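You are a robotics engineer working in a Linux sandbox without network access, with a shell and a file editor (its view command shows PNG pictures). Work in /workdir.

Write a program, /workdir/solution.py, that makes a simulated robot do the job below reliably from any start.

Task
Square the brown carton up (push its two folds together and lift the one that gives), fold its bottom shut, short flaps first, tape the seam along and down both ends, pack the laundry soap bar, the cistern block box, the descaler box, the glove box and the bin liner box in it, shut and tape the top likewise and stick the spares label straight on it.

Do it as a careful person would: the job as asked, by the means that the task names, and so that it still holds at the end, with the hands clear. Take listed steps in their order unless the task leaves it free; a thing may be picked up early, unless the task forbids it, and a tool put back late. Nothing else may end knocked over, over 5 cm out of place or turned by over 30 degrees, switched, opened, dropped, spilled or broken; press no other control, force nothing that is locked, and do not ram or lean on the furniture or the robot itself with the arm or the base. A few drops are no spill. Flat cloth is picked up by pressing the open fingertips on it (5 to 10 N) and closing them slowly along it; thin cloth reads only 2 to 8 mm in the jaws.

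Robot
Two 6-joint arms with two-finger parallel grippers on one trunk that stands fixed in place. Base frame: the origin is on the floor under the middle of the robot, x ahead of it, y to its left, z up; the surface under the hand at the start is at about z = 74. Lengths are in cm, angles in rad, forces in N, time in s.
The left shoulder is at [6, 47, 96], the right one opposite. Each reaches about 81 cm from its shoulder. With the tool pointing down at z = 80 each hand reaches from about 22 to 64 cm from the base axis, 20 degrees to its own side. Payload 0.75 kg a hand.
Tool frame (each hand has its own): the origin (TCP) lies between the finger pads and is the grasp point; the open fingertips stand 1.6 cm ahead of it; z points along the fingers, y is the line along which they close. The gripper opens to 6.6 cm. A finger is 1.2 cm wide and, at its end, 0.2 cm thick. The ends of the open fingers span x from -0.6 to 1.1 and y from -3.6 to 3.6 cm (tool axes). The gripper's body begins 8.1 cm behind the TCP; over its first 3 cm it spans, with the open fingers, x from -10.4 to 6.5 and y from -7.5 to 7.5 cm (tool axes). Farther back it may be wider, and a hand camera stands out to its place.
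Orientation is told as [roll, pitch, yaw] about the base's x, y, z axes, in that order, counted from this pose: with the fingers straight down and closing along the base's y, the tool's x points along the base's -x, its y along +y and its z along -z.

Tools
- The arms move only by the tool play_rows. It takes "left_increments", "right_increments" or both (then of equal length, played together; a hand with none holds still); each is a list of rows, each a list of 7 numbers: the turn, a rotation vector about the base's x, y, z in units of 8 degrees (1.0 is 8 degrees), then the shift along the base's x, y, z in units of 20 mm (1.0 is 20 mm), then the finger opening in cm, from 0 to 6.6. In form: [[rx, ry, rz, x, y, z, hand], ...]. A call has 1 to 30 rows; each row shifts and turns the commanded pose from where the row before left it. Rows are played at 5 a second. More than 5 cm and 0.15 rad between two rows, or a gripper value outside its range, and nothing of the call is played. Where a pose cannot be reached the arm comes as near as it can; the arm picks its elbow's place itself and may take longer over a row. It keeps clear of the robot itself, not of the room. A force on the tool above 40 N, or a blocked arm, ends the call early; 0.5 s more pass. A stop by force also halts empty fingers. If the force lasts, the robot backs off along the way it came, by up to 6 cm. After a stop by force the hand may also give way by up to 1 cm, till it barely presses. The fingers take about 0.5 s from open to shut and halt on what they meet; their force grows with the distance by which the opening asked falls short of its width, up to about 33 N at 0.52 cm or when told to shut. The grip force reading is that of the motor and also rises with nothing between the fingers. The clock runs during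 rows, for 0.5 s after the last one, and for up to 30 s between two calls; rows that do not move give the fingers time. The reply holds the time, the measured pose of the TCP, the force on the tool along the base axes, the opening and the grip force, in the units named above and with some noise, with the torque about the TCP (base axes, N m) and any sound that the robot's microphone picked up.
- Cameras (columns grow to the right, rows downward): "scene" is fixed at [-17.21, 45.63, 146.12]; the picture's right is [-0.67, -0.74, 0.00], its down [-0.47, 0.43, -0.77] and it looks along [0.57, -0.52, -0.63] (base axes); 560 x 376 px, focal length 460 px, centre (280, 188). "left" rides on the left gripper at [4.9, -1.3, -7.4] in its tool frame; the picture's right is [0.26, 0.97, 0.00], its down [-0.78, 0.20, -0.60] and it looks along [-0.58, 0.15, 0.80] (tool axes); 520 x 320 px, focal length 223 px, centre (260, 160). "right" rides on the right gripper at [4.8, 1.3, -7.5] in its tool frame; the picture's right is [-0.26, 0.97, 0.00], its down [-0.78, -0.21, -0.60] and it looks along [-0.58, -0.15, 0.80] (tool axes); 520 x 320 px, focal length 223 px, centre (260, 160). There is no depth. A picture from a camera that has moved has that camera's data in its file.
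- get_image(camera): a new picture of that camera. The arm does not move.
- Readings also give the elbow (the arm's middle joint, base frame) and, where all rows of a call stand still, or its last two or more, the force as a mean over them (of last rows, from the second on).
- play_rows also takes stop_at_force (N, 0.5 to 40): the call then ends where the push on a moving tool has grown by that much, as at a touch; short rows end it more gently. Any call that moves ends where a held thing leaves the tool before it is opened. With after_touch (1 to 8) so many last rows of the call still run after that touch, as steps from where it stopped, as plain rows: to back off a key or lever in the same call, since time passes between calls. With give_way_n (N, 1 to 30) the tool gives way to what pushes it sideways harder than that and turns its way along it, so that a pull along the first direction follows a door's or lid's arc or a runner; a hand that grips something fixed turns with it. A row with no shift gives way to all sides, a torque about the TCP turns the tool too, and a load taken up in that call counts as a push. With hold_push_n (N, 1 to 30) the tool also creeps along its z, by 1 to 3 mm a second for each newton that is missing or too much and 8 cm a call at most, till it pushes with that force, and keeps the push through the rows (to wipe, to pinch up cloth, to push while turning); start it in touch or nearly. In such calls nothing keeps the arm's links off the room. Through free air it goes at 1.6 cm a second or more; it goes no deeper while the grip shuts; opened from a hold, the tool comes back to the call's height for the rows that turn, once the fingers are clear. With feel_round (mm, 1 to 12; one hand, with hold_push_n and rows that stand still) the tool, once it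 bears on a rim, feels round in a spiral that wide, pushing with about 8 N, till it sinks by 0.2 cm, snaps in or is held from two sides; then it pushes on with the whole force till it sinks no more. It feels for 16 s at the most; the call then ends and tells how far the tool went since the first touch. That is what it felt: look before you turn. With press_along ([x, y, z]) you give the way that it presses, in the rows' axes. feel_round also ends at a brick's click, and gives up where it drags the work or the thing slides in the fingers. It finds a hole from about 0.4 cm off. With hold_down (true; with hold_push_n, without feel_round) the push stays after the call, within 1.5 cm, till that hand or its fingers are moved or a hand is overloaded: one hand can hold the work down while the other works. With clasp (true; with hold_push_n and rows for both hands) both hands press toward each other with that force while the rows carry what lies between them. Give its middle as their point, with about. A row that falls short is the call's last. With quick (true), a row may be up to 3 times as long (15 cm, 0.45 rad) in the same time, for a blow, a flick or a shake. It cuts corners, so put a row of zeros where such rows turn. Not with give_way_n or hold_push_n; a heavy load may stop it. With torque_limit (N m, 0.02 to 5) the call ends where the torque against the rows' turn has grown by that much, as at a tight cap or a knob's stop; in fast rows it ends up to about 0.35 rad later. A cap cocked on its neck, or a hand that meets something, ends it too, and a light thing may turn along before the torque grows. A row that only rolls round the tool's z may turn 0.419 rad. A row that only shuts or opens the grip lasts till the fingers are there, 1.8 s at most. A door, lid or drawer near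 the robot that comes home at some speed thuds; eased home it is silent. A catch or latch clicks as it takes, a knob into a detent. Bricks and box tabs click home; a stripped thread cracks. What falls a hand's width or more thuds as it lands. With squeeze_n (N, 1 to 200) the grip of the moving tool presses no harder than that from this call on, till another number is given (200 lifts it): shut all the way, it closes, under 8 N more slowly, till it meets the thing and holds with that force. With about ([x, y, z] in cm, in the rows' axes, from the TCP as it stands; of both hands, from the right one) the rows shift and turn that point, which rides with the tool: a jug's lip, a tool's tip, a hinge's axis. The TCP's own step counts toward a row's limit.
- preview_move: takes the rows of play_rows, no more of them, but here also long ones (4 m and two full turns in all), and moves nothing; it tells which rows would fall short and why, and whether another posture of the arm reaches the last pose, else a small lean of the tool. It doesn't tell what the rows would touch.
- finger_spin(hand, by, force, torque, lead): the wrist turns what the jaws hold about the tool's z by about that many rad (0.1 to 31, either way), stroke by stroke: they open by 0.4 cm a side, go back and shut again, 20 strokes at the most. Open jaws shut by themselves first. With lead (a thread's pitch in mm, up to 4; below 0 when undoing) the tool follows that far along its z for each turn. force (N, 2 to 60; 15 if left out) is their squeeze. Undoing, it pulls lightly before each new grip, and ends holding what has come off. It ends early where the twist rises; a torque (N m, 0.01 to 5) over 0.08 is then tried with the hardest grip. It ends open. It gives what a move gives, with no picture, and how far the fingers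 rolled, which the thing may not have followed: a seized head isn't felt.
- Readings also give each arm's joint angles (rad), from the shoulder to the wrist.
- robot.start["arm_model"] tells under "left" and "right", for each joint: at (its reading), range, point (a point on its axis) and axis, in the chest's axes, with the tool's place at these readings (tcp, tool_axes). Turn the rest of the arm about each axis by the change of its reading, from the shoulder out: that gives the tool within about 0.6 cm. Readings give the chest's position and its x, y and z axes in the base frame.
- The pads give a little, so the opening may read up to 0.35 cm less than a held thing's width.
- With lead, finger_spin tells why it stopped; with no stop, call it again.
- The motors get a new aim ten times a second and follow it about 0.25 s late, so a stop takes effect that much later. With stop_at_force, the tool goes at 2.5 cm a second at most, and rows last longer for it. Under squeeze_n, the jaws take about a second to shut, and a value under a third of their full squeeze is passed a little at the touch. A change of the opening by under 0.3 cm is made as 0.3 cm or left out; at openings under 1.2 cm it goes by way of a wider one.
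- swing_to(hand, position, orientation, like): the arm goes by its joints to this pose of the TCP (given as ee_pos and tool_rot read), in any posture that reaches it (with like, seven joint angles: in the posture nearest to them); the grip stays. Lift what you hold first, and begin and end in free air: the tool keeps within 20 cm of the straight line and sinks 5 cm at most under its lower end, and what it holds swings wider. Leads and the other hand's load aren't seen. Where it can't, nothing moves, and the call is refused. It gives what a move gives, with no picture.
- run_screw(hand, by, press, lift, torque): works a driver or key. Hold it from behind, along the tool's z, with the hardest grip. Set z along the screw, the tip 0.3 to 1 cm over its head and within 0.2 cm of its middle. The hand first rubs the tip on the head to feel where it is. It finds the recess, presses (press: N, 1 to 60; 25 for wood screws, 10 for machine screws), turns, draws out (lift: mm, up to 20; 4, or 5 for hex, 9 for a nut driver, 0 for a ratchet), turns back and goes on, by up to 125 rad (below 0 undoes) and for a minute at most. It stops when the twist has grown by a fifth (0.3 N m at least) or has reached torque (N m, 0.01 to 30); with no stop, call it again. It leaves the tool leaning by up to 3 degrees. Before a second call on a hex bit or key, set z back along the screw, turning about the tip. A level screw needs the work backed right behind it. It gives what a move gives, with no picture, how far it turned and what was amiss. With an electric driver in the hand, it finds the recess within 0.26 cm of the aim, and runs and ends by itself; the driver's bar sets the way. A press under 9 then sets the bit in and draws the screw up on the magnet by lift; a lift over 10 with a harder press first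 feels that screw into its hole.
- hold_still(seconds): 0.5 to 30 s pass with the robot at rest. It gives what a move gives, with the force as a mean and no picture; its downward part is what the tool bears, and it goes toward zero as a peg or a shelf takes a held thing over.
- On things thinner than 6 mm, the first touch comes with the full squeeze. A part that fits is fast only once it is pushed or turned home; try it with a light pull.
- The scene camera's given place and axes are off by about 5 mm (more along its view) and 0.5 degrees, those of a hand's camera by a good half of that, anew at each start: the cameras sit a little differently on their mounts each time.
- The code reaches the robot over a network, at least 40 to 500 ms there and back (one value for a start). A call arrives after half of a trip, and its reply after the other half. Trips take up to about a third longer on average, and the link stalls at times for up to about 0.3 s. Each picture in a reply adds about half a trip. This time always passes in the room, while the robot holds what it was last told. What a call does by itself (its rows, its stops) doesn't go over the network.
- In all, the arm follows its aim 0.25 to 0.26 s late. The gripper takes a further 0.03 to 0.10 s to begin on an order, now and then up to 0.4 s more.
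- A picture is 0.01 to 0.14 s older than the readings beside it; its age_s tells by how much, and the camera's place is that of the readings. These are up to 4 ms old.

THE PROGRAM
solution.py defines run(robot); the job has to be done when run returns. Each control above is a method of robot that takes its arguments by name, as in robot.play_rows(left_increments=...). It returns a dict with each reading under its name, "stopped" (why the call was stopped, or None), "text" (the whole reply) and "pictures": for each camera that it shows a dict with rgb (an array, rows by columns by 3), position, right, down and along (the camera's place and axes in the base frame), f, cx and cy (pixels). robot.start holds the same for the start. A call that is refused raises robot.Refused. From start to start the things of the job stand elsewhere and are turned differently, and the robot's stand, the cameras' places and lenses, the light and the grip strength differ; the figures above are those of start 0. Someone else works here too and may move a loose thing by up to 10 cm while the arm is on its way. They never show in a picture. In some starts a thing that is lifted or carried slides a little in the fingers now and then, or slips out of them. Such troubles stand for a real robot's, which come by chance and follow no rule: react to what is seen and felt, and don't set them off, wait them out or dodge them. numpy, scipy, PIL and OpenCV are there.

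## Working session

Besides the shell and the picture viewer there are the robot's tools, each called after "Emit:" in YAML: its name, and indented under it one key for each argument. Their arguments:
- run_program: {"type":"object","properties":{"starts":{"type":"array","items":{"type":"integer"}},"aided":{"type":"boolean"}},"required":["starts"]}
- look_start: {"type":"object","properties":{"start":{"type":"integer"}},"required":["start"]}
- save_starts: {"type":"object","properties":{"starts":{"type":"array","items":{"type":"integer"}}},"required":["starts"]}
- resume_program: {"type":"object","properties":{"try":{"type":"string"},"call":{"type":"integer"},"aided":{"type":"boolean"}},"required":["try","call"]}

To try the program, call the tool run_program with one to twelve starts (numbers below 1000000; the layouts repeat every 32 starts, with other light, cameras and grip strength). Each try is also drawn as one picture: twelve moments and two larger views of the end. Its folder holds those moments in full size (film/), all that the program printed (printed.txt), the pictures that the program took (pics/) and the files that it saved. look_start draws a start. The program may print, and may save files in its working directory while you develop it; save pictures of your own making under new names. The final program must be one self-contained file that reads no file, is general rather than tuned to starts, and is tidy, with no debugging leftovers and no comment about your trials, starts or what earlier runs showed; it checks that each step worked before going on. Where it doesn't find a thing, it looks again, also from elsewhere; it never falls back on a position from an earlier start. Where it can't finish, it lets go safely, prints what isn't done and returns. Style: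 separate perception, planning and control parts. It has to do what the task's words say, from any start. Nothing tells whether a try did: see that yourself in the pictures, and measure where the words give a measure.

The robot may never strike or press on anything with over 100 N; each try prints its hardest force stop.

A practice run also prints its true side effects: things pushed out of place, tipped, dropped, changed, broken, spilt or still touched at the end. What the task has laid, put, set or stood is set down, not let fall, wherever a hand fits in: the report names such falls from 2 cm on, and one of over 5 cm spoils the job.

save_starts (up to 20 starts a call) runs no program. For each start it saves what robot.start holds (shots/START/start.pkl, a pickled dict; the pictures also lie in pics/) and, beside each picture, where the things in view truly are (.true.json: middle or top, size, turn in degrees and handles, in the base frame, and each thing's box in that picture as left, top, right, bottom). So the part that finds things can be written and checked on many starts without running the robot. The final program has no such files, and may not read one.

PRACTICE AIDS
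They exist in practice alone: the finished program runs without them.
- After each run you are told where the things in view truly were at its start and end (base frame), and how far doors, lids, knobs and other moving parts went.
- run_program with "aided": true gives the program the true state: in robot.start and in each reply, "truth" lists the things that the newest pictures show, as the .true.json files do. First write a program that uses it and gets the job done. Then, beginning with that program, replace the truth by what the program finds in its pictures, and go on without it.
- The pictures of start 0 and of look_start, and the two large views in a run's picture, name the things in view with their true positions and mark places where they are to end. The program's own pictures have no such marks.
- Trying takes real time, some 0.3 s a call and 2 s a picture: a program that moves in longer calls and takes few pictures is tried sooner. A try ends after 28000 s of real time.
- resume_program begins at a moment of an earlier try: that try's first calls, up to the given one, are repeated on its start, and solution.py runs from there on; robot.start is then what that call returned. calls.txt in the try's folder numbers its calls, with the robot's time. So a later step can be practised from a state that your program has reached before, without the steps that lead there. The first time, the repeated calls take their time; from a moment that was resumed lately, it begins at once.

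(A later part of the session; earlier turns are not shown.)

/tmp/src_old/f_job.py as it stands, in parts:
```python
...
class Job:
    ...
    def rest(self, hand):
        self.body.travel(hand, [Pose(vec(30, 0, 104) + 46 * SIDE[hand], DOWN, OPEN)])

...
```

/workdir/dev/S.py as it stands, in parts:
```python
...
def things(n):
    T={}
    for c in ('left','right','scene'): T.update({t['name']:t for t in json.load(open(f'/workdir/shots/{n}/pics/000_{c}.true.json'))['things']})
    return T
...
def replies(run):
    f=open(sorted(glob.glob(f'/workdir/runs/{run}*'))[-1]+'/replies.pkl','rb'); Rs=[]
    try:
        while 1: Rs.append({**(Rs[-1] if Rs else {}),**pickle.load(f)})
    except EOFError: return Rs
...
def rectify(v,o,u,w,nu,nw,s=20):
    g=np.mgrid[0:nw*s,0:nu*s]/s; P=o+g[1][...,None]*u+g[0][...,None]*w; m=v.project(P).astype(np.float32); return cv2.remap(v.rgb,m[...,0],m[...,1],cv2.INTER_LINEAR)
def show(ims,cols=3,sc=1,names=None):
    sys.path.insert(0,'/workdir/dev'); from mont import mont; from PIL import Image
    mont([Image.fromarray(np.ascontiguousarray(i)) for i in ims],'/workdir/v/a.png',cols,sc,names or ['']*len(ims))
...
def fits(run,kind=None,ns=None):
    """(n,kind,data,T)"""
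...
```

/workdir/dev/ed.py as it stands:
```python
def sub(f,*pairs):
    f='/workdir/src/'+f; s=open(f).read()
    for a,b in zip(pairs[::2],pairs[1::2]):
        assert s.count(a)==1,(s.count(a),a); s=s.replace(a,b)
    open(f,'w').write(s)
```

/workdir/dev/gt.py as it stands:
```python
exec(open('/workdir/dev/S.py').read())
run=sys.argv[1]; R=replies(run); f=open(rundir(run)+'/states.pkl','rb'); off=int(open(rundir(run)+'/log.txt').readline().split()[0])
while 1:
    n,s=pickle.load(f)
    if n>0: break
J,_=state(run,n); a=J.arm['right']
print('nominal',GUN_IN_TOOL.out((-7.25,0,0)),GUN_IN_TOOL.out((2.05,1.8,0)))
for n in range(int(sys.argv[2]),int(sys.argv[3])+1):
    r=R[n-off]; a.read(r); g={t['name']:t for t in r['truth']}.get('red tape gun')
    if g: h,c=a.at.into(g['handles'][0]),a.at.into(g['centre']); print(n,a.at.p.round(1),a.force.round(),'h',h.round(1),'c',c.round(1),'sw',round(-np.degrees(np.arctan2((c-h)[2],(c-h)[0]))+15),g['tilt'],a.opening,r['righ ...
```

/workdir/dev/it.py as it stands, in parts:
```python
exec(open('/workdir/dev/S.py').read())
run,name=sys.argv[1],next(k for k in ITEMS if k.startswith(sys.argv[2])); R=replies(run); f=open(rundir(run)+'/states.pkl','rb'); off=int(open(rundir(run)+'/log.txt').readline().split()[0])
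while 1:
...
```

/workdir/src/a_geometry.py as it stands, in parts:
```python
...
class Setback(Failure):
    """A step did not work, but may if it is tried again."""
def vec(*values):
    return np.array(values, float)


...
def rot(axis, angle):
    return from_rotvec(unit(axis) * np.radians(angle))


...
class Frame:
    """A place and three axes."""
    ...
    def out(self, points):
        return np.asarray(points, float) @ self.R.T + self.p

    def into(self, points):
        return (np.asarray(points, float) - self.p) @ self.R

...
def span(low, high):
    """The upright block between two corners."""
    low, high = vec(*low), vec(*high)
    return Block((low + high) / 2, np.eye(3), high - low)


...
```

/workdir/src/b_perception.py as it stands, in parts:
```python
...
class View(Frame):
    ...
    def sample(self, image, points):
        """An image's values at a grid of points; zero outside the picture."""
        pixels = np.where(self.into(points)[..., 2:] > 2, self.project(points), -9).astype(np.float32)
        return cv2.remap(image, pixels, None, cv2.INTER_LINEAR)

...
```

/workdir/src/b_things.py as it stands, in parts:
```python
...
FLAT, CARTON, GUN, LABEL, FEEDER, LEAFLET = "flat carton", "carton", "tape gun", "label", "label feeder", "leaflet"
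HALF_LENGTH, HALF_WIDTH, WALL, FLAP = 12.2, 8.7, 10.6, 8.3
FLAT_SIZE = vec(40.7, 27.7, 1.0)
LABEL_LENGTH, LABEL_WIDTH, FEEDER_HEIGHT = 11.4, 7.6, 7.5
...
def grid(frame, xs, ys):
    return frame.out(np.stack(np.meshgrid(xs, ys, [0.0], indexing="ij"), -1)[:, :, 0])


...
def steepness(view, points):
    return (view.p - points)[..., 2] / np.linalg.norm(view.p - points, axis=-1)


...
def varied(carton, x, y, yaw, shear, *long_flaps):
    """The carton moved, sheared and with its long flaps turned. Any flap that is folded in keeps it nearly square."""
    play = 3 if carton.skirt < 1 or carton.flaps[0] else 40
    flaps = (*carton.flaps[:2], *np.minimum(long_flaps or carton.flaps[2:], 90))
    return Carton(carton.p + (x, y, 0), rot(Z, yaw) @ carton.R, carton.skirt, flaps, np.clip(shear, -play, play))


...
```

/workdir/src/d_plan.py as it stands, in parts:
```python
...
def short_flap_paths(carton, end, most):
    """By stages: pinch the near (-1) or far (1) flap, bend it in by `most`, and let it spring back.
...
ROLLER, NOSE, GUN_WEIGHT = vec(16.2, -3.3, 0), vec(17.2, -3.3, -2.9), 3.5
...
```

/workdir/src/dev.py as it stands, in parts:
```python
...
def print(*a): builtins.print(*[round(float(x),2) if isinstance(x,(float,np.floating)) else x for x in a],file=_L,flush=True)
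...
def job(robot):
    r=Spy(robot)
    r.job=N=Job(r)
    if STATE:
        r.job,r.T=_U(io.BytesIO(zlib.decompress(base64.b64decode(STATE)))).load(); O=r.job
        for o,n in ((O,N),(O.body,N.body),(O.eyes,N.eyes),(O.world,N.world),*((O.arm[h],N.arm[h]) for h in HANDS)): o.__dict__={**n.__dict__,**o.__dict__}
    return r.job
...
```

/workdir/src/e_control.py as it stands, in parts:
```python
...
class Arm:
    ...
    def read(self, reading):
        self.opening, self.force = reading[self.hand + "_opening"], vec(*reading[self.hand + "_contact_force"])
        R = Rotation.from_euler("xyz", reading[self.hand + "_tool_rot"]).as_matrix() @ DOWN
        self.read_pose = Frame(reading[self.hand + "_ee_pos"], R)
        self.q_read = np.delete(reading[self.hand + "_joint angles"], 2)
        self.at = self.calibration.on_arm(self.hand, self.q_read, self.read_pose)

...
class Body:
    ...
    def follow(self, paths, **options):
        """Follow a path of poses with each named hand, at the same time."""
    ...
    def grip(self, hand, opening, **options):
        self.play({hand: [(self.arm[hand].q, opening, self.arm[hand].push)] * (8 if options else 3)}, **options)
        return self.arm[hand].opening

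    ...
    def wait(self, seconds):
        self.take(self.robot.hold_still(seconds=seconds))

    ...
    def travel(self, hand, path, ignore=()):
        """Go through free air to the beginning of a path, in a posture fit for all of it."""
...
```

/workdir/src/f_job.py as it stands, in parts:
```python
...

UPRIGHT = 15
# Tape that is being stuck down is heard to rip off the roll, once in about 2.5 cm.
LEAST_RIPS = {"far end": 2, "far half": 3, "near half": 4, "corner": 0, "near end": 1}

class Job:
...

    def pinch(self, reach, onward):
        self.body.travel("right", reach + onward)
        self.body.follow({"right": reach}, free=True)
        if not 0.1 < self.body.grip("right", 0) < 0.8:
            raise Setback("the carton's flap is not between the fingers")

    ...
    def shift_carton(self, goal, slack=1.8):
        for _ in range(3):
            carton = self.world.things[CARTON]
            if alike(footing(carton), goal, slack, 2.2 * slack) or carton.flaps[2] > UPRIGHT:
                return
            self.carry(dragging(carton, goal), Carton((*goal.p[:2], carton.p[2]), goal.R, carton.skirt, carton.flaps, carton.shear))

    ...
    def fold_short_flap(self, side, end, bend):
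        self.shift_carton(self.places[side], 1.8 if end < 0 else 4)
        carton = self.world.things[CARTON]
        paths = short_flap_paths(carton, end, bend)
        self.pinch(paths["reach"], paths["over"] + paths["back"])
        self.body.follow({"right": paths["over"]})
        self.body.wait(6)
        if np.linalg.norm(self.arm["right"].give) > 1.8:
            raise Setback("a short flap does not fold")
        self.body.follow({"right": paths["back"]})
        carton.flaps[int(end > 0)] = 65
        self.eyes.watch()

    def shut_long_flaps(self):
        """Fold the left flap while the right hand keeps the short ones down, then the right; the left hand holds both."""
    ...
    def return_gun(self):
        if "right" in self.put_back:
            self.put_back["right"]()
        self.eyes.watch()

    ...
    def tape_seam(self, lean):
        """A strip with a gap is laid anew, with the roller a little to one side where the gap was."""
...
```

```bash
cd /workdir; export OMP_NUM_THREADS=1; cat > dev/tails.py <<'E'
exec(open('/workdir/dev/S.py').read())
ims=[];N=[]
for d in sorted(glob.glob(f'runs/{sys.argv[1]}*')):
    run=d[5:]; R=replies(run); L=open(d+'/log.txt').read().split('\n'); off=int(L[0].split()[0])
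    for n,k,(V,c),T in fits(run,'tails'):
        rs=[l.split() for l in L if l.startswith('   r') and int(l.split()[1])<n][-6:]; m=int(rs[4][1]); row=[]
        for end in (1,-1):
            v=max(V,key=lambda v:end*v.p[0]) if V else None
            row.append(rectify(v,c.rim.out((end*12.35,-5*end,1.2)),end*c.R[:,1],-Z,10,11,10) if v and end*c.into(v.p)[0]>13 else np.zeros((110,100,3),np.uint8))
        ims.append(np.hstack(row)); N.append(f"{d[-2:]} {' '.join(r[3] for r in rs[:5])} g{R[m-off]['right_grip_force']:.0f} o{R[m-off]['right_opening']}")
        print(N[-1],' '.join(rs[4][4:]))
show(ims,6,1.2,N)
E
python3 dev/tails.py 127; grep -h "^   r [0-9]* -13.5" runs/123_*/log.txt
```

```text
32 2 5 5 0 1 g24 o2.39 [-13.4 1.5 -3.9] [-14.8 -1.1 -6.8]
36 2 5 5 0 1 g25 o2.4 [-13.5 3.2 -3.9] [-14.7 0. -6.9]
36 2 4 5 0 1 g25 o2.43 [-13.5 3.6 -3.7] [-15.3 -0.6 -6.3]
37 3 5 5 0 2 g33 o2.23 [-13.3 -0. -3.9] [-14. -1.1 -5. ]
37 2 4 6 0 1 g33 o2.26 [-13.3 0.7 -3.9] [-14.3 0.7 -5.3]
40 3 5 5 0 2 g27 o2.21 [-13.6 -1. -3.7] [-13.9 -1.7 -4.4]
40 2 4 6 0 2 g27 o2.29 [-13.2 -0.6 -3.7] [-14.4 -0.3 -5.2]
41 3 5 5 0 2 g33 o2.18 [-13.6 0.1 -4.3] [-13.8 -0.4 -5.4]
43 3 3 5 0 2 g28 o2.26 [-13.3 -0.4 -3.8] [-13.9 -1.3 -5.7]
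43 3 4 5 1 1 g29 o2.3 [-13.2 1. -3.7] [-14.5 -1.1 -5.3]
45 2 4 5 0 2 g30 o2.21 [-13.3 -0.5 -4. ] [-14.3 1.3 -5.4]
46 3 5 5 0 2 g33 o2.21 [-13.2 -0.3 -3.9] [-15.2 -0.8 -4.8]
   r 228 -13.5 2  [-13.5   0.9  -3.9] [-13.7  -0.4  -4.7]
   r 570 -13.5 2 snap [-13.1   1.   -3.7] [-14.1   0.4  -5.5]
   r 241 -13.5 2  [-13.3   2.3  -3.8] [-13.8   0.1  -5.7]
   r 612 -13.5 1  [-13.4  -0.2  -3.7] [-14.7  -0.6  -5.3]
   r 263 -13.5 2  [-13.5  -1.3  -3.8] [-13.8  -0.9  -4.5]
   r 614 -13.5 2  [-13.4   0.6  -4. ] [-14.2   0.3  -5.3]
   r 261 -13.5 1  [-13.3   2.   -3.9] [-14.3  -0.4  -6.4]
   r 617 -13.5 1  [-13.2   0.4  -3.9] [-14.8  -1.1  -6.1]
```

View /workdir/v/a.png

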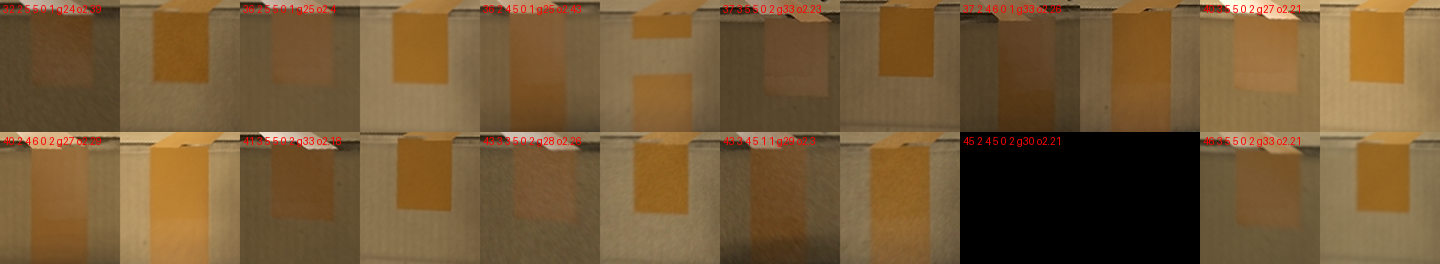

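```bash
cd /workdir; export OMP_NUM_THREADS=1; cat > /tmp/e.py <<'E'
from ed import sub
sub('f_job.py','''    def pinch(self, reach, onward):
        self.body.travel("right", reach + onward)
        self.body.follow({"right": reach}, free=True)
        if not 0.1 < self.body.grip("right", 0) < 0.8:
''','''    def pinch(self, reach, onward, needed=True):
        self.body.travel("right", reach + onward)
        self.body.follow({"right": reach}, free=True)
        if not 0.1 < self.body.grip("right", 0) < 0.8 and needed:
''','''        self.shift_carton(self.places[side], 1.8 if end < 0 else 4)
        carton = self.world.things[CARTON]
        paths = short_flap_paths(carton, end, bend)
        self.pinch(paths["reach"], paths["over"] + paths["back"])
        self.body.follow({"right": paths["over"]})
        self.body.wait(6)
        if np.linalg.norm(self.arm["right"].give) > 1.8:
            raise Setback("a short flap does not fold")
        self.body.follow({"right": paths["back"]})
        carton.flaps[int(end > 0)] = 65
''','''        """A flap that has been bent before need not be pinched: the fingers push it on."""
        self.shift_carton(self.places[side], 1.8 if end < 0 else 4)
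        carton, flap = self.world.things[CARTON], int(end > 0)
        paths = short_flap_paths(carton, end, bend)
        self.pinch(paths["reach"], paths["over"] + paths["back"], needed=not carton.flaps[flap])
        carton.flaps[flap] = UPRIGHT
        self.body.follow({"right": paths["over"]})
        self.body.wait(6)
        if carton.rim.into(self.arm["right"].lowest_tip)[2] > 0:
            raise Setback("a short flap does not fold")
        self.body.follow({"right": paths["back"]})
        carton.flaps[flap] = 65
''','UPRIGHT = 15\n','')
sub('b_things.py','carton.skirt < 1 or carton.flaps[0] else','carton.skirt < 1 or carton.flaps[0] > UPRIGHT else','FLAT_SIZE = vec(40.7','UPRIGHT = 15\nFLAT_SIZE = vec(40.7')
E
PYTHONPATH=dev python3 /tmp/e.py
cat > /tmp/x.py <<'E'
_tk=taping_keys
def taping_keys(rim,held,lean,aside):
    K=_tk(rim,held,LEAN,aside)
    f=lambda k:k._replace(along=-END,push_along=PUSH*(k.push_along>0)) if k.along==-13.5 else k._replace(along=-END-.6) if k.along==-14.3 else k
    return {s:[f(k) for k in K[s]] for s in K}
def run(robot):
    J=job(robot); J.world.table=span((24.8,-78,0),(100,55,148)); LEAST_RIPS['near end']=0
    if FIRST: J.shut_long_flaps()
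    J.tape_seam(62); J.body.rest('left'); J.return_gun()
E
(echo "LEAN,END,PUSH,FIRST=65,14.2,2,1"; cat /tmp/x.py) | dev/b 127_start32 515
```

```text
(no output)
```

Emit:
resume_program:
  try: "127_start32"
  call: 515
  aided: true

```text
start 32: the program ran to its end; ended at 1795 s after 100 calls; force stops 0; side effects: none; picture: runs/128_start32/film.png
truly, at the start (base frame, cm): brown carton middle [37.3, -2.0, 74.2], turned -77.0 degrees; laundry soap bar middle [43.0, 17.2, 75.7], turned 16.0 degrees; brown carton inside top [32.7, -3.0, 82.8], turned -77.0 degrees; cistern block box middle [50.9, 35.1, 75.5], turned -167.0 degrees; descaler box middle [34.7, 29.3, 75.8], turned 161.0 degrees; glove box middle [46.1, -34.0, 75.9], turned 0.0 degrees; bin liner box middle [59.2, -32.0, 76.0], turned 16.0 degrees; spares label middle [57.9, 20.6, 81.5], turned -105.0 degrees; brown carton back bottom flap middle [31.7, -20.7, 75.2], turned to 0.0 degrees (shut 90.0, open 0.0); brown carton back wall middle [41.1, -18.5, 75.2], turned to 178.0 degrees (shut 90.0, open 0.0); brown carton front bottom flap middle [27.9, -4.1, 74.2], turned to 0.0 degrees (shut 90.0, open 0.0); brown carton left bottom flap middle [27.5, -0.6, 74.9], turned to 0.0 degrees (shut 90.0, open 0.0); brown carton left wall middle [36.5, 1.5, 74.9], turned to 2.0 degrees (shut 90.0, open 0.0); brown carton right bottom flap middle [32.8, -24.0, 74.5], turned to -0.0 degrees (shut 90.0, open 0.0); brown carton back top flap middle [50.5, -16.4, 75.2], turned to 0.0 degrees (shut 90.0, open 0.0); brown carton front top flap middle [46.7, 0.2, 74.2], turned to 0.0 degrees (shut 90.0, open 0.0)
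truly, at the end (base frame, cm): brown carton middle [40.7, 2.1, 79.5], turned -2.0 degrees; spares label middle [57.9, 20.6, 81.5], turned -105.0 degrees; brown carton left wall middle [28.3, -6.1, 79.5], turned to 88.5 degrees (shut 90.0, open 0.0); brown carton left top flap middle [32.6, -6.1, 84.4], turned to 90.0 degrees (shut 90.0, open 0.0); brown carton back top flap middle [40.5, -10.9, 84.8], turned to 90.2 degrees (shut 90.0, open 0.0); brown carton back wall middle [40.3, -15.3, 79.5], turned to 91.5 degrees (shut 90.0, open 0.0); brown carton front top flap middle [40.5, -2.2, 84.8], turned to 90.3 degrees (shut 90.0, open 0.0); brown carton right top flap middle [48.4, -7.0, 84.4], turned to 90.0 degrees (shut 90.0, open 0.0); brown carton right wall middle [52.7, -7.1, 79.5], turned to 88.5 degrees (shut 90.0, open 0.0); label feeder middle [60.4, 20.0, 77.7], turned -105.0 degrees
truly, parts that move: brown carton back bottom flap turns from 90 (shut) to 0 (open) degrees: 0 at the start, -2.1 to 90.3 on the way, 90 at the end; brown carton back wall turns from 90 (shut) to 0 (open) degrees: 178 at the start, 45 to 178 on the way, 91.5 at the end; brown carton front bottom flap turns from 90 (shut) to 0 (open) degrees: 0 at the start, -1.1 to 90.3 on the way, 90 at the end; brown carton left bottom flap turns from 90 (shut) to 0 (open) degrees: 0 at the start, 0 to 138.2 on the way, 89.7 at the end; brown carton left wall turns from 90 (shut) to 0 (open) degrees: 2 at the start, 2 to 135 on the way, 88.5 at the end; brown carton right bottom flap turns from 90 (shut) to 0 (open) degrees: -0 at the start, -0.5 to 135.6 on the way, 89.7 at the end; brown carton back top flap turns from 90 (shut) to 0 (open) degrees: 0 at the start, -1.2 to 90.3 on the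 way, 90.2 at the end; brown carton front top flap turns from 90 (shut) to 0 (open) degrees: 0 at the start, -0.6 to 90.3 on the way, 90.3 at the end
```

```bash
cd /workdir; export OMP_NUM_THREADS=1; dev/l 150; python3 dev/tails.py 128
```

```text
/workdir/runs/128_start32 615 1794.3 s get_image
515 shut_long_flaps
   c 533 3 (40.7 -6.4 -2) sh-0 [90 90  0 89] e[ 0.1  0.2 -0. ] y-2.0 B ft90 lt90 rt90 lw88
   c 549 3 (40.6 -6.4 -2) sh1 [90 90 89 89] e[ 0.1  0.2 -0. ] y-2.0 B bt90 ft89 lt90 rt90 lw88
549 tape_seam 62
549 take_gun
549 settle_gun
   r 572 14.8 0  [14.8 -0.1 -3.9] [14.8 -0.  -4.1]
   r 573 13.5 2  [13.4 -0.4 -0.4] [13.4  1.1 -1.1]
   r 575 1 4  [0.4 0.2 1.3] [-1.3  0.6  1.4]
   r 578 -10.4 5  [-10.4   0.    1.7] [-10.5   0.7   1.4]
   r 581 -14.8 0  [-14.9   0.3  -0.6] [-14.8   0.3  -0.9]
   r 582 -14.2 0  [-14.    0.   -3.8] [-14.   -0.2  -4.2]
   r 584 -18 -1 snap [-17.9  -0.2   9. ] [-17.8  -0.2   8.6]
588 lay_gun
   c 609 5 (40.7 -6.4 -2) sh2 [90 90 89 89] e[ 0.2  0.2 -0. ] y-2.0 B bt90 ft90 lt90 rt90 lw88
32 2 4 5 0 0 g24 o2.18 [-14. 0. -3.8] [-14. -0.2 -4.2]
```

View /workdir/v/a.png

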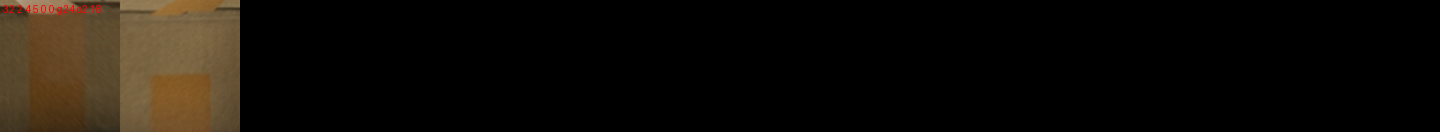

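```bash
cd /workdir; export OMP_NUM_THREADS=1; cat > /tmp/b.py <<'E'
exec(open('/workdir/dev/S.py').read())
ims=[]
for run in ('127_start36','127_start40','127_start43','127_start37'):
    C=[]
    for n,k,d,T in fits(run,('tape gun','near tape gun')):
        if d[1] is None: continue
        t=T['red tape gun']; R=rot(Z,t['yaw']); G=Frame(t['handles'][0]+R@vec(7.25,0,0),R)
        C+=[(steepness(v,G.out(ROLLER)),v,G) for v in d[0] if v.name!='scene' and (v.sample(v.rgb,grid(G,[10,14,18],[-5,-2,2])).max(-1)>0).all()]
    s,v,G=max(C,key=lambda c:c[0]); print(s,G.into(v.p))
    im=rectify(v,G.out((0,9,2.7)),G.R[:,0],-G.R[:,1],20,16,20).copy()
    for x in range(0,20,2):
        for y in range(-6,9,2): cv2.circle(im,(x*20,(9-y)*20),2 if (x%10==0 and y==0) else 1,(0,0,255),-1)
    cv2.circle(im,(324,246),24,(0,255,0)); ims.append(im)
show(ims,4,1)
E
python3 /tmp/b.py
```

```text
0.8509375464641212 [-3.24 -3.12 31.49]
0.8787993168438918 [ 1.24  4.05 30.7 ]
0.9653241661019896 [ 8.09 -4.9  30.58]
0.8263578492305754 [ -3.65 -11.2   31.36]
```

View /workdir/v/a.png

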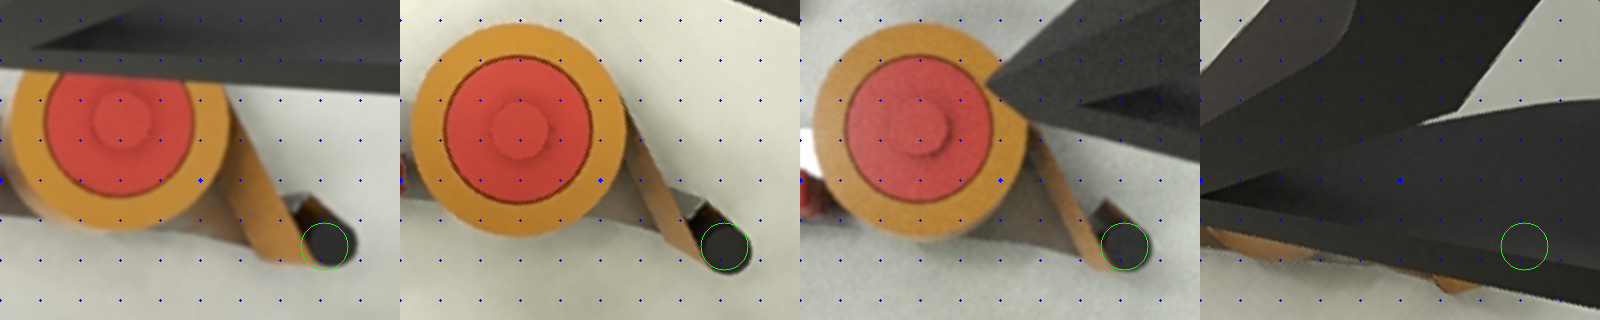

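```bash
cd /workdir; cat > /tmp/x.py <<'E'
_tk=taping_keys
def taping_keys(rim,held,lean,aside):
    K=_tk(rim,held,LEAN,aside)
    f=lambda k:k._replace(push_along=PUSH[k.height<-2]) if k.push_along>0 else k
    return {s:[f(k) for k in K[s]] for s in K}
def run(robot):
    J=job(robot); LEAST_RIPS['near end']=0
    J.tape_seam(62); J.body.rest('left'); J.return_gun()
E
(echo "LEAN,PUSH=67,(5,8)"; cat /tmp/x.py) | dev/b 128_start32 549
```

```text
(no output)
```

Emit:
resume_program:
  try: "128_start32"
  call: 549
  aided: true

```text
start 32: the program ran to its end; ended at 1706 s after 45 calls; force stops 0; side effects: sp carton back top is still touched; sp gun is still touched; sp carton front top is still touched; picture: runs/129_start32/film.png
truly, at the start (base frame, cm): brown carton middle [37.3, -2.0, 74.2], turned -77.0 degrees; laundry soap bar middle [43.0, 17.2, 75.7], turned 16.0 degrees; brown carton inside top [32.7, -3.0, 82.8], turned -77.0 degrees; cistern block box middle [50.9, 35.1, 75.5], turned -167.0 degrees; descaler box middle [34.7, 29.3, 75.8], turned 161.0 degrees; glove box middle [46.1, -34.0, 75.9], turned 0.0 degrees; bin liner box middle [59.2, -32.0, 76.0], turned 16.0 degrees; spares label middle [57.9, 20.6, 81.5], turned -105.0 degrees; brown carton back bottom flap middle [31.7, -20.7, 75.2], turned to 0.0 degrees (shut 90.0, open 0.0); brown carton back wall middle [41.1, -18.5, 75.2], turned to 178.0 degrees (shut 90.0, open 0.0); brown carton front bottom flap middle [27.9, -4.1, 74.2], turned to 0.0 degrees (shut 90.0, open 0.0); brown carton left bottom flap middle [27.5, -0.6, 74.9], turned to 0.0 degrees (shut 90.0, open 0.0); brown carton left wall middle [36.5, 1.5, 74.9], turned to 2.0 degrees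 (shut 90.0, open 0.0); brown carton right bottom flap middle [32.8, -24.0, 74.5], turned to -0.0 degrees (shut 90.0, open 0.0); brown carton back top flap middle [50.5, -16.4, 75.2], turned to 0.0 degrees (shut 90.0, open 0.0); brown carton front top flap middle [46.7, 0.2, 74.2], turned to 0.0 degrees (shut 90.0, open 0.0)
truly, at the end (base frame, cm): brown carton middle [40.7, 2.1, 79.5], turned -2.0 degrees; spares label middle [57.9, 20.6, 81.5], turned -105.0 degrees; brown carton left top flap middle [32.7, -6.2, 84.4], turned to 89.7 degrees (shut 90.0, open 0.0); brown carton back top flap middle [40.5, -11.0, 84.8], turned to 90.0 degrees (shut 90.0, open 0.0); red tape gun middle [59.4, -6.5, 103.5], turned 18.0 degrees; brown carton front top flap middle [40.5, -2.2, 84.9], turned to 89.0 degrees (shut 90.0, open 0.0); brown carton left wall middle [28.3, -6.1, 79.5], turned to 88.5 degrees (shut 90.0, open 0.0); brown carton back wall middle [40.3, -15.3, 79.5], turned to 91.5 degrees (shut 90.0, open 0.0); brown carton right top flap middle [48.4, -7.0, 84.4], turned to 89.7 degrees (shut 90.0, open 0.0); brown carton right wall middle [52.7, -7.1, 79.5], turned to 88.5 degrees (shut 90.0, open 0.0); carton leaflet middle [80.0, -11.4, 87.3], turned -82.0 degrees; label feeder middle [60.4, 20.0, 77.7], turned -105.0 degrees
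truly, parts that move: brown carton back bottom flap turns from 90 (shut) to 0 (open) degrees: 0 at the start, 0 to 0 on the way, 0 at the end; brown carton back wall turns from 90 (shut) to 0 (open) degrees: 178 at the start, 91.4 to 178 on the way, 91.5 at the end; brown carton front bottom flap turns from 90 (shut) to 0 (open) degrees: 0 at the start, 0 to 0 on the way, 0 at the end; brown carton left bottom flap turns from 90 (shut) to 0 (open) degrees: 0 at the start, 0 to 0 on the way, 0 at the end; brown carton left wall turns from 90 (shut) to 0 (open) degrees: 2 at the start, 2 to 88.6 on the way, 88.5 at the end; brown carton right bottom flap turns from 90 (shut) to 0 (open) degrees: -0 at the start, -0 to -0 on the way, -0 at the end; brown carton back top flap turns from 90 (shut) to 0 (open) degrees: 0 at the start, 0 to 90.3 on the way, 90 at the end; brown carton front top flap turns from 90 (shut) to 0 (open) degrees: 0 at the start, -0.6 to 90.2 on the way, 89 at the end
```

```bash
cd /workdir; export OMP_NUM_THREADS=1; dev/l 150; python3 dev/tails.py 129; python3 dev/gt.py 129 580 592
```

```text
/workdir/runs/129_start32 594 1706.2 s play_rows
549 tape_seam 62
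549 take_gun
549 settle_gun
   r 572 14.8 0  [14.7  0.1 -4.1] [14.6  0.3 -4.4]
   r 573 13.5 1  [13.4 -0.2 -0.3] [13.4  1.4 -0.9]
   r 574 16 0  [15.9 -0.   3.5] [15.9  1.4  2.9]
   r 577 14.8 0  [14.8  0.  -3.4] [14.9  0.3 -3.5]
   r 578 13.5 1  [13.6 -1.2  0. ] [13.5 -0.  -0.5]
   r 579 16 0  [15.9  0.   3.9] [16.   1.3  3.4]
   r 582 14.8 0  [14.8  0.1 -3.2] [14.8  0.7 -3.3]
   r 583 13.5 0  [13.4  0.7 -0.4] [13.4  1.8 -0.9]
   r 584 16 0  [16.1 -0.2  3.8] [16.3  1.   3.3]
   h 586 (([1.1, 0. , 0.7]), -8)
   r 587 14.8 0  [14.9  0.2 -3.5] [14.9  0.8 -3.7]
   r 588 13.5 1  [13.4 -0.4 -0.1] [13.4  1.2 -0.5]
   r 589 16 0  [16.1 -0.2  3.9] [16.1  1.3  3.5]
   h 591 (([1.5, 0. , 1. ]), -11)
   r 592 14.8 0  [14.7  0.  -3.9] [14.6  0.9 -4. ]
   r 593 13.5 1  [13.7 -1.1  0.4] [13.8  0.4 -0.1]
   r 594 16 0  [16.2  0.1  4.5] [16.3  1.7  4. ]
EXC Failure('the tape does not stick') [('run', 2460), ('g', 2391), ('tape_seam', 2242)]
nominal [-5.23  0.   -1.92] [ 3.75 -1.8   0.49]
580 [ 56.8  -6.6 107.3] [17.  6. -4.] h [-4.1  0.1 -1.9] c [ 4.5 -1.7  1.5] sw -7 94 2.18 24.1
581 [ 56.8  -6.6 107.3] [17.  6. -4.] h [-4.1  0.1 -1.9] c [ 4.5 -1.7  1.5] sw -7 94 2.18 24.1
582 [ 57.6  -6.8 100.5] [11.  5. -5.] h [-4.2 -0.  -2. ] c [ 4.5 -1.7  1.5] sw -7 92 2.18 23.7
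583 [ 57.5  -5.9 103.1] [ 4.  0. -9.] h [-3.7  0.  -2. ] c [ 4.8 -1.8  1.8] sw -9 93 2.18 23.8
584 [ 56.8  -6.7 107.6] [19.  6. -4.] h [-3.7  0.1 -2. ] c [ 4.8 -1.8  1.8] sw -9 93 2.18 24.1
585 [ 56.8  -6.7 107.6] [19.  6. -4.] h [-3.7  0.1 -2. ] c [ 4.8 -1.8  1.8] sw -9 93 2.18 24.1
586 [ 56.8  -6.7 107.6] [19.  6. -4.] h [-3.7  0.1 -2. ] c [ 4.8 -1.8  1.8] sw -9 93 2.18 24.1
587 [ 57.7  -6.4 100.5] [14.  5. -4.] h [-3.7  0.  -1.9] c [ 4.8 -1.7  1.8] sw -9 91 2.18 23.8
588 [ 57.5  -6.9 103.8] [ 3.  1. -9.] h [-3.3  0.  -2.1] c [ 5.  -1.7  2.1] sw -12 94 2.18 24.2
589 [ 56.8  -6.5 108.1] [19.  8. -3.] h [-3.3 -0.  -2.1] c [ 5.  -1.7  2.1] sw -12 94 2.17 23.8
590 [ 56.8  -6.5 108.1] [19.  8. -3.] h [-3.2  0.  -2.1] c [ 5.1 -1.7  2.2] sw -12 93 2.17 23.8
591 [ 56.8  -6.5 108.1] [19.  8. -3.] h [-3.2  0.  -2.1] c [ 5.1 -1.7  2.2] sw -12 93 2.17 23.8
592 [ 57.6  -6.5 100.5] [19.  7. -5.] h [-3.3 -0.  -2.1] c [ 5.  -1.7  2.2] sw -13 91 2.17 24.5Traceback (most recent call last):
  File "/workdir/dev/tails.py", line 12, in <module>
    show(ims,6,1.2,N)
    ~~~~^^^^^^^^^^^^^
  File "<string>", line 29, in show
  File "/workdir/dev/mont.py", line 5, in mont
    w=int(max(i.width for i in ims)*scale);h=int(max(i.height for i in ims)*scale)
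          ~~~^^^^^^^^^^^^^^^^^^^^^^
ValueError: max() iterable argument is empty
```

View /workdir/v/a.png

```text
The path /workdir/v/a.png does not exist. Please provide a valid path.
```

```bash
cd /workdir && wc -l src/*.py && ls runs | tail -8 && grep -n "^def \|^class \|    def " src/f_job.py
```

```text
   296 src/a_geometry.py
   199 src/b_perception.py
   312 src/b_things.py
   124 src/c_travel.py
   475 src/d_plan.py
   120 src/d_site.py
   115 src/dev.py
     6 src/devend.py
   325 src/e_control.py
     9 src/exp.py
   482 src/f_job.py
   221 src/lib0.py
    48 src/x0.py
  2732 total
127_start37
127_start40
127_start41
127_start43
127_start45
127_start46
128_start32
129_start32
11:class Job:
14:    def __init__(self, robot):
21:    def steps(self):
34:    def look_over(self):
40:    def approach(self, name, hand, reach, onward=lambda frame: []):
55:    def release(self, hand, opening):
62:    def pick(self, name, grips):
67:        def grip_for(block):
77:    def set_down(self, name, spot, grip):
85:    def park(self, name, ways=(), depth=0):
96:    def make_room(self, *ways):
104:    def put_in(self, name):
118:    def pack(self, name):
127:    def slide_flat(self, goal):
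137:    def place_flat(self):
152:    def square_up(self):
171:    def work_folds(self, keys, **options):
176:    def prise(self, meet, lift):
190:    def pinch(self, reach, onward, needed=True):
196:    def carry(self, path, goal):
207:    def stand_up(self):
211:    def shift_carton(self, goal, slack=1.8):
218:    def tip_over(self):
229:    def set_upright(self):
235:    def shutting(self, side, bend, lean):
241:    def shut_and_tape(self, side, lean):
247:    def fold_short_flap(self, side, end, bend):
262:    def shut_long_flaps(self):
264:        def path(hand, *stages):
291:    def move_gun(self, path_of, squeeze=200):
299:    def leave_gun(self, lying):
304:    def fetch_gun(self, home):
312:    def settle_gun(self, turn_for):
324:    def turn_gun_back(self):
325:        def turn_for(gun):
331:    def take_gun(self):
332:        def raising(gun):
343:    def check_gun(self):
352:    def return_gun(self):
357:    def lay_gun(self, home, over_home):
367:    def tape_seam(self, lean):
374:        def keys():
393:    def roll(self, rim, keys):
408:    def stick_label(self):
436:    def inspect(self):
447:    def attempt(self, step, hands=HANDS):
458:    def let_go(self, hands=HANDS):
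470:def run(robot):
```

```bash
cd /workdir && cat /tmp/x.py; cat dev/b; cat dev/all; cat dev/s
```

```text
_tk=taping_keys
def taping_keys(rim,held,lean,aside):
    K=_tk(rim,held,LEAN,aside)
    f=lambda k:k._replace(push_along=PUSH[k.height<-2]) if k.push_along>0 else k
    return {s:[f(k) for k in K[s]] for s in K}
def run(robot):
    J=job(robot); LEAST_RIPS['near end']=0
    J.tape_seam(62); J.body.rest('left'); J.return_gun()
#!/bin/bash
# b [k] [RUN CALL]
rm -f /workdir/v/a.png
cd /workdir; if [ "$1" = k ]; then shift; else cat > src/exp.py; fi
python3 - $1 $2 > /tmp/state.py <<'P'
import sys,glob,pickle,base64
st=None; n=int(sys.argv[2]) if len(sys.argv)>2 else 0
if n:
    try:
        f=open(sorted(glob.glob(f'runs/{sys.argv[1]}*'))[0]+'/states.pkl','rb')
        while st is None:
            k,s=pickle.load(f)
            if k==n: st=base64.b64encode(s).decode()
    except (OSError,EOFError): print('no state',file=sys.stderr)
print(f'\nFROM={n}; STATE={st!r}; VERB=0')
print("STEPS='park pack slide_flat square_up stand_up carry shut_and_tape fold_short_flap shut_long_flaps fetch_gun settle_gun take_gun lay_gun tape_seam stick_label'.split()")
P
cat src/[a-f]*_*.py /tmp/state.py src/dev.py src/exp.py src/devend.py > solution.py
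python3 dev/names.py solution.py
#!/bin/bash
# all [RUN CALL STEP]: the whole job with retries
cd /workdir; dev/b $1 $2 <<F
def run(robot):
    J=job(robot)
    for k,(n,s) in enumerate(J.steps()):
        if k>=${3:-0} and k<${4:-99}: _spy.save(); print(_spy.n,'STEP',k); J.attempt(s)
    print('DONE')
F
#!/usr/bin/env python3
"""s RUN [n] : notable lines and the tail of each start's log"""
import sys,glob,re
n=int(sys.argv[2]) if len(sys.argv)>2 else 3
for d in sorted(glob.glob(f'/workdir/runs/{sys.argv[1]}*'),key=lambda d:int(d.split('start')[1])):
    L=open(d+'/log.txt').read().split('\n')[:-1]; print('==',d.split('/')[-1],' '.join(open(d+'/calls.txt').readlines()[-1].split()[:2])); step=''
    for i,l in enumerate(L):
        if 'STEP' in l: step=l.replace(' STEP ','/S')
        big=(m:=re.search(r' e\[(.*?)\]',l)) and max(abs(float(x)) for x in m[1].split())>1.0
        if l.startswith(('  !','Try','EXC','   g','   f','   h','   none')) or 'none' in l or big or (i>=len(L)-n and L[-1]!='DONE') or l=='DONE':
            l=re.sub(r'the force on the tool |; the commanded pose.*?(?=["\')]+[\].)])| \(the readings are from after the stop\)|np.float64|array|\(.g., \d+\), |\(.run., \d+\), |\(.attempt., \d+\), ','',l).replace('bb90 fb90 lb90 rb90','B')
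            print(step,l.strip()[:230]); step=''
```

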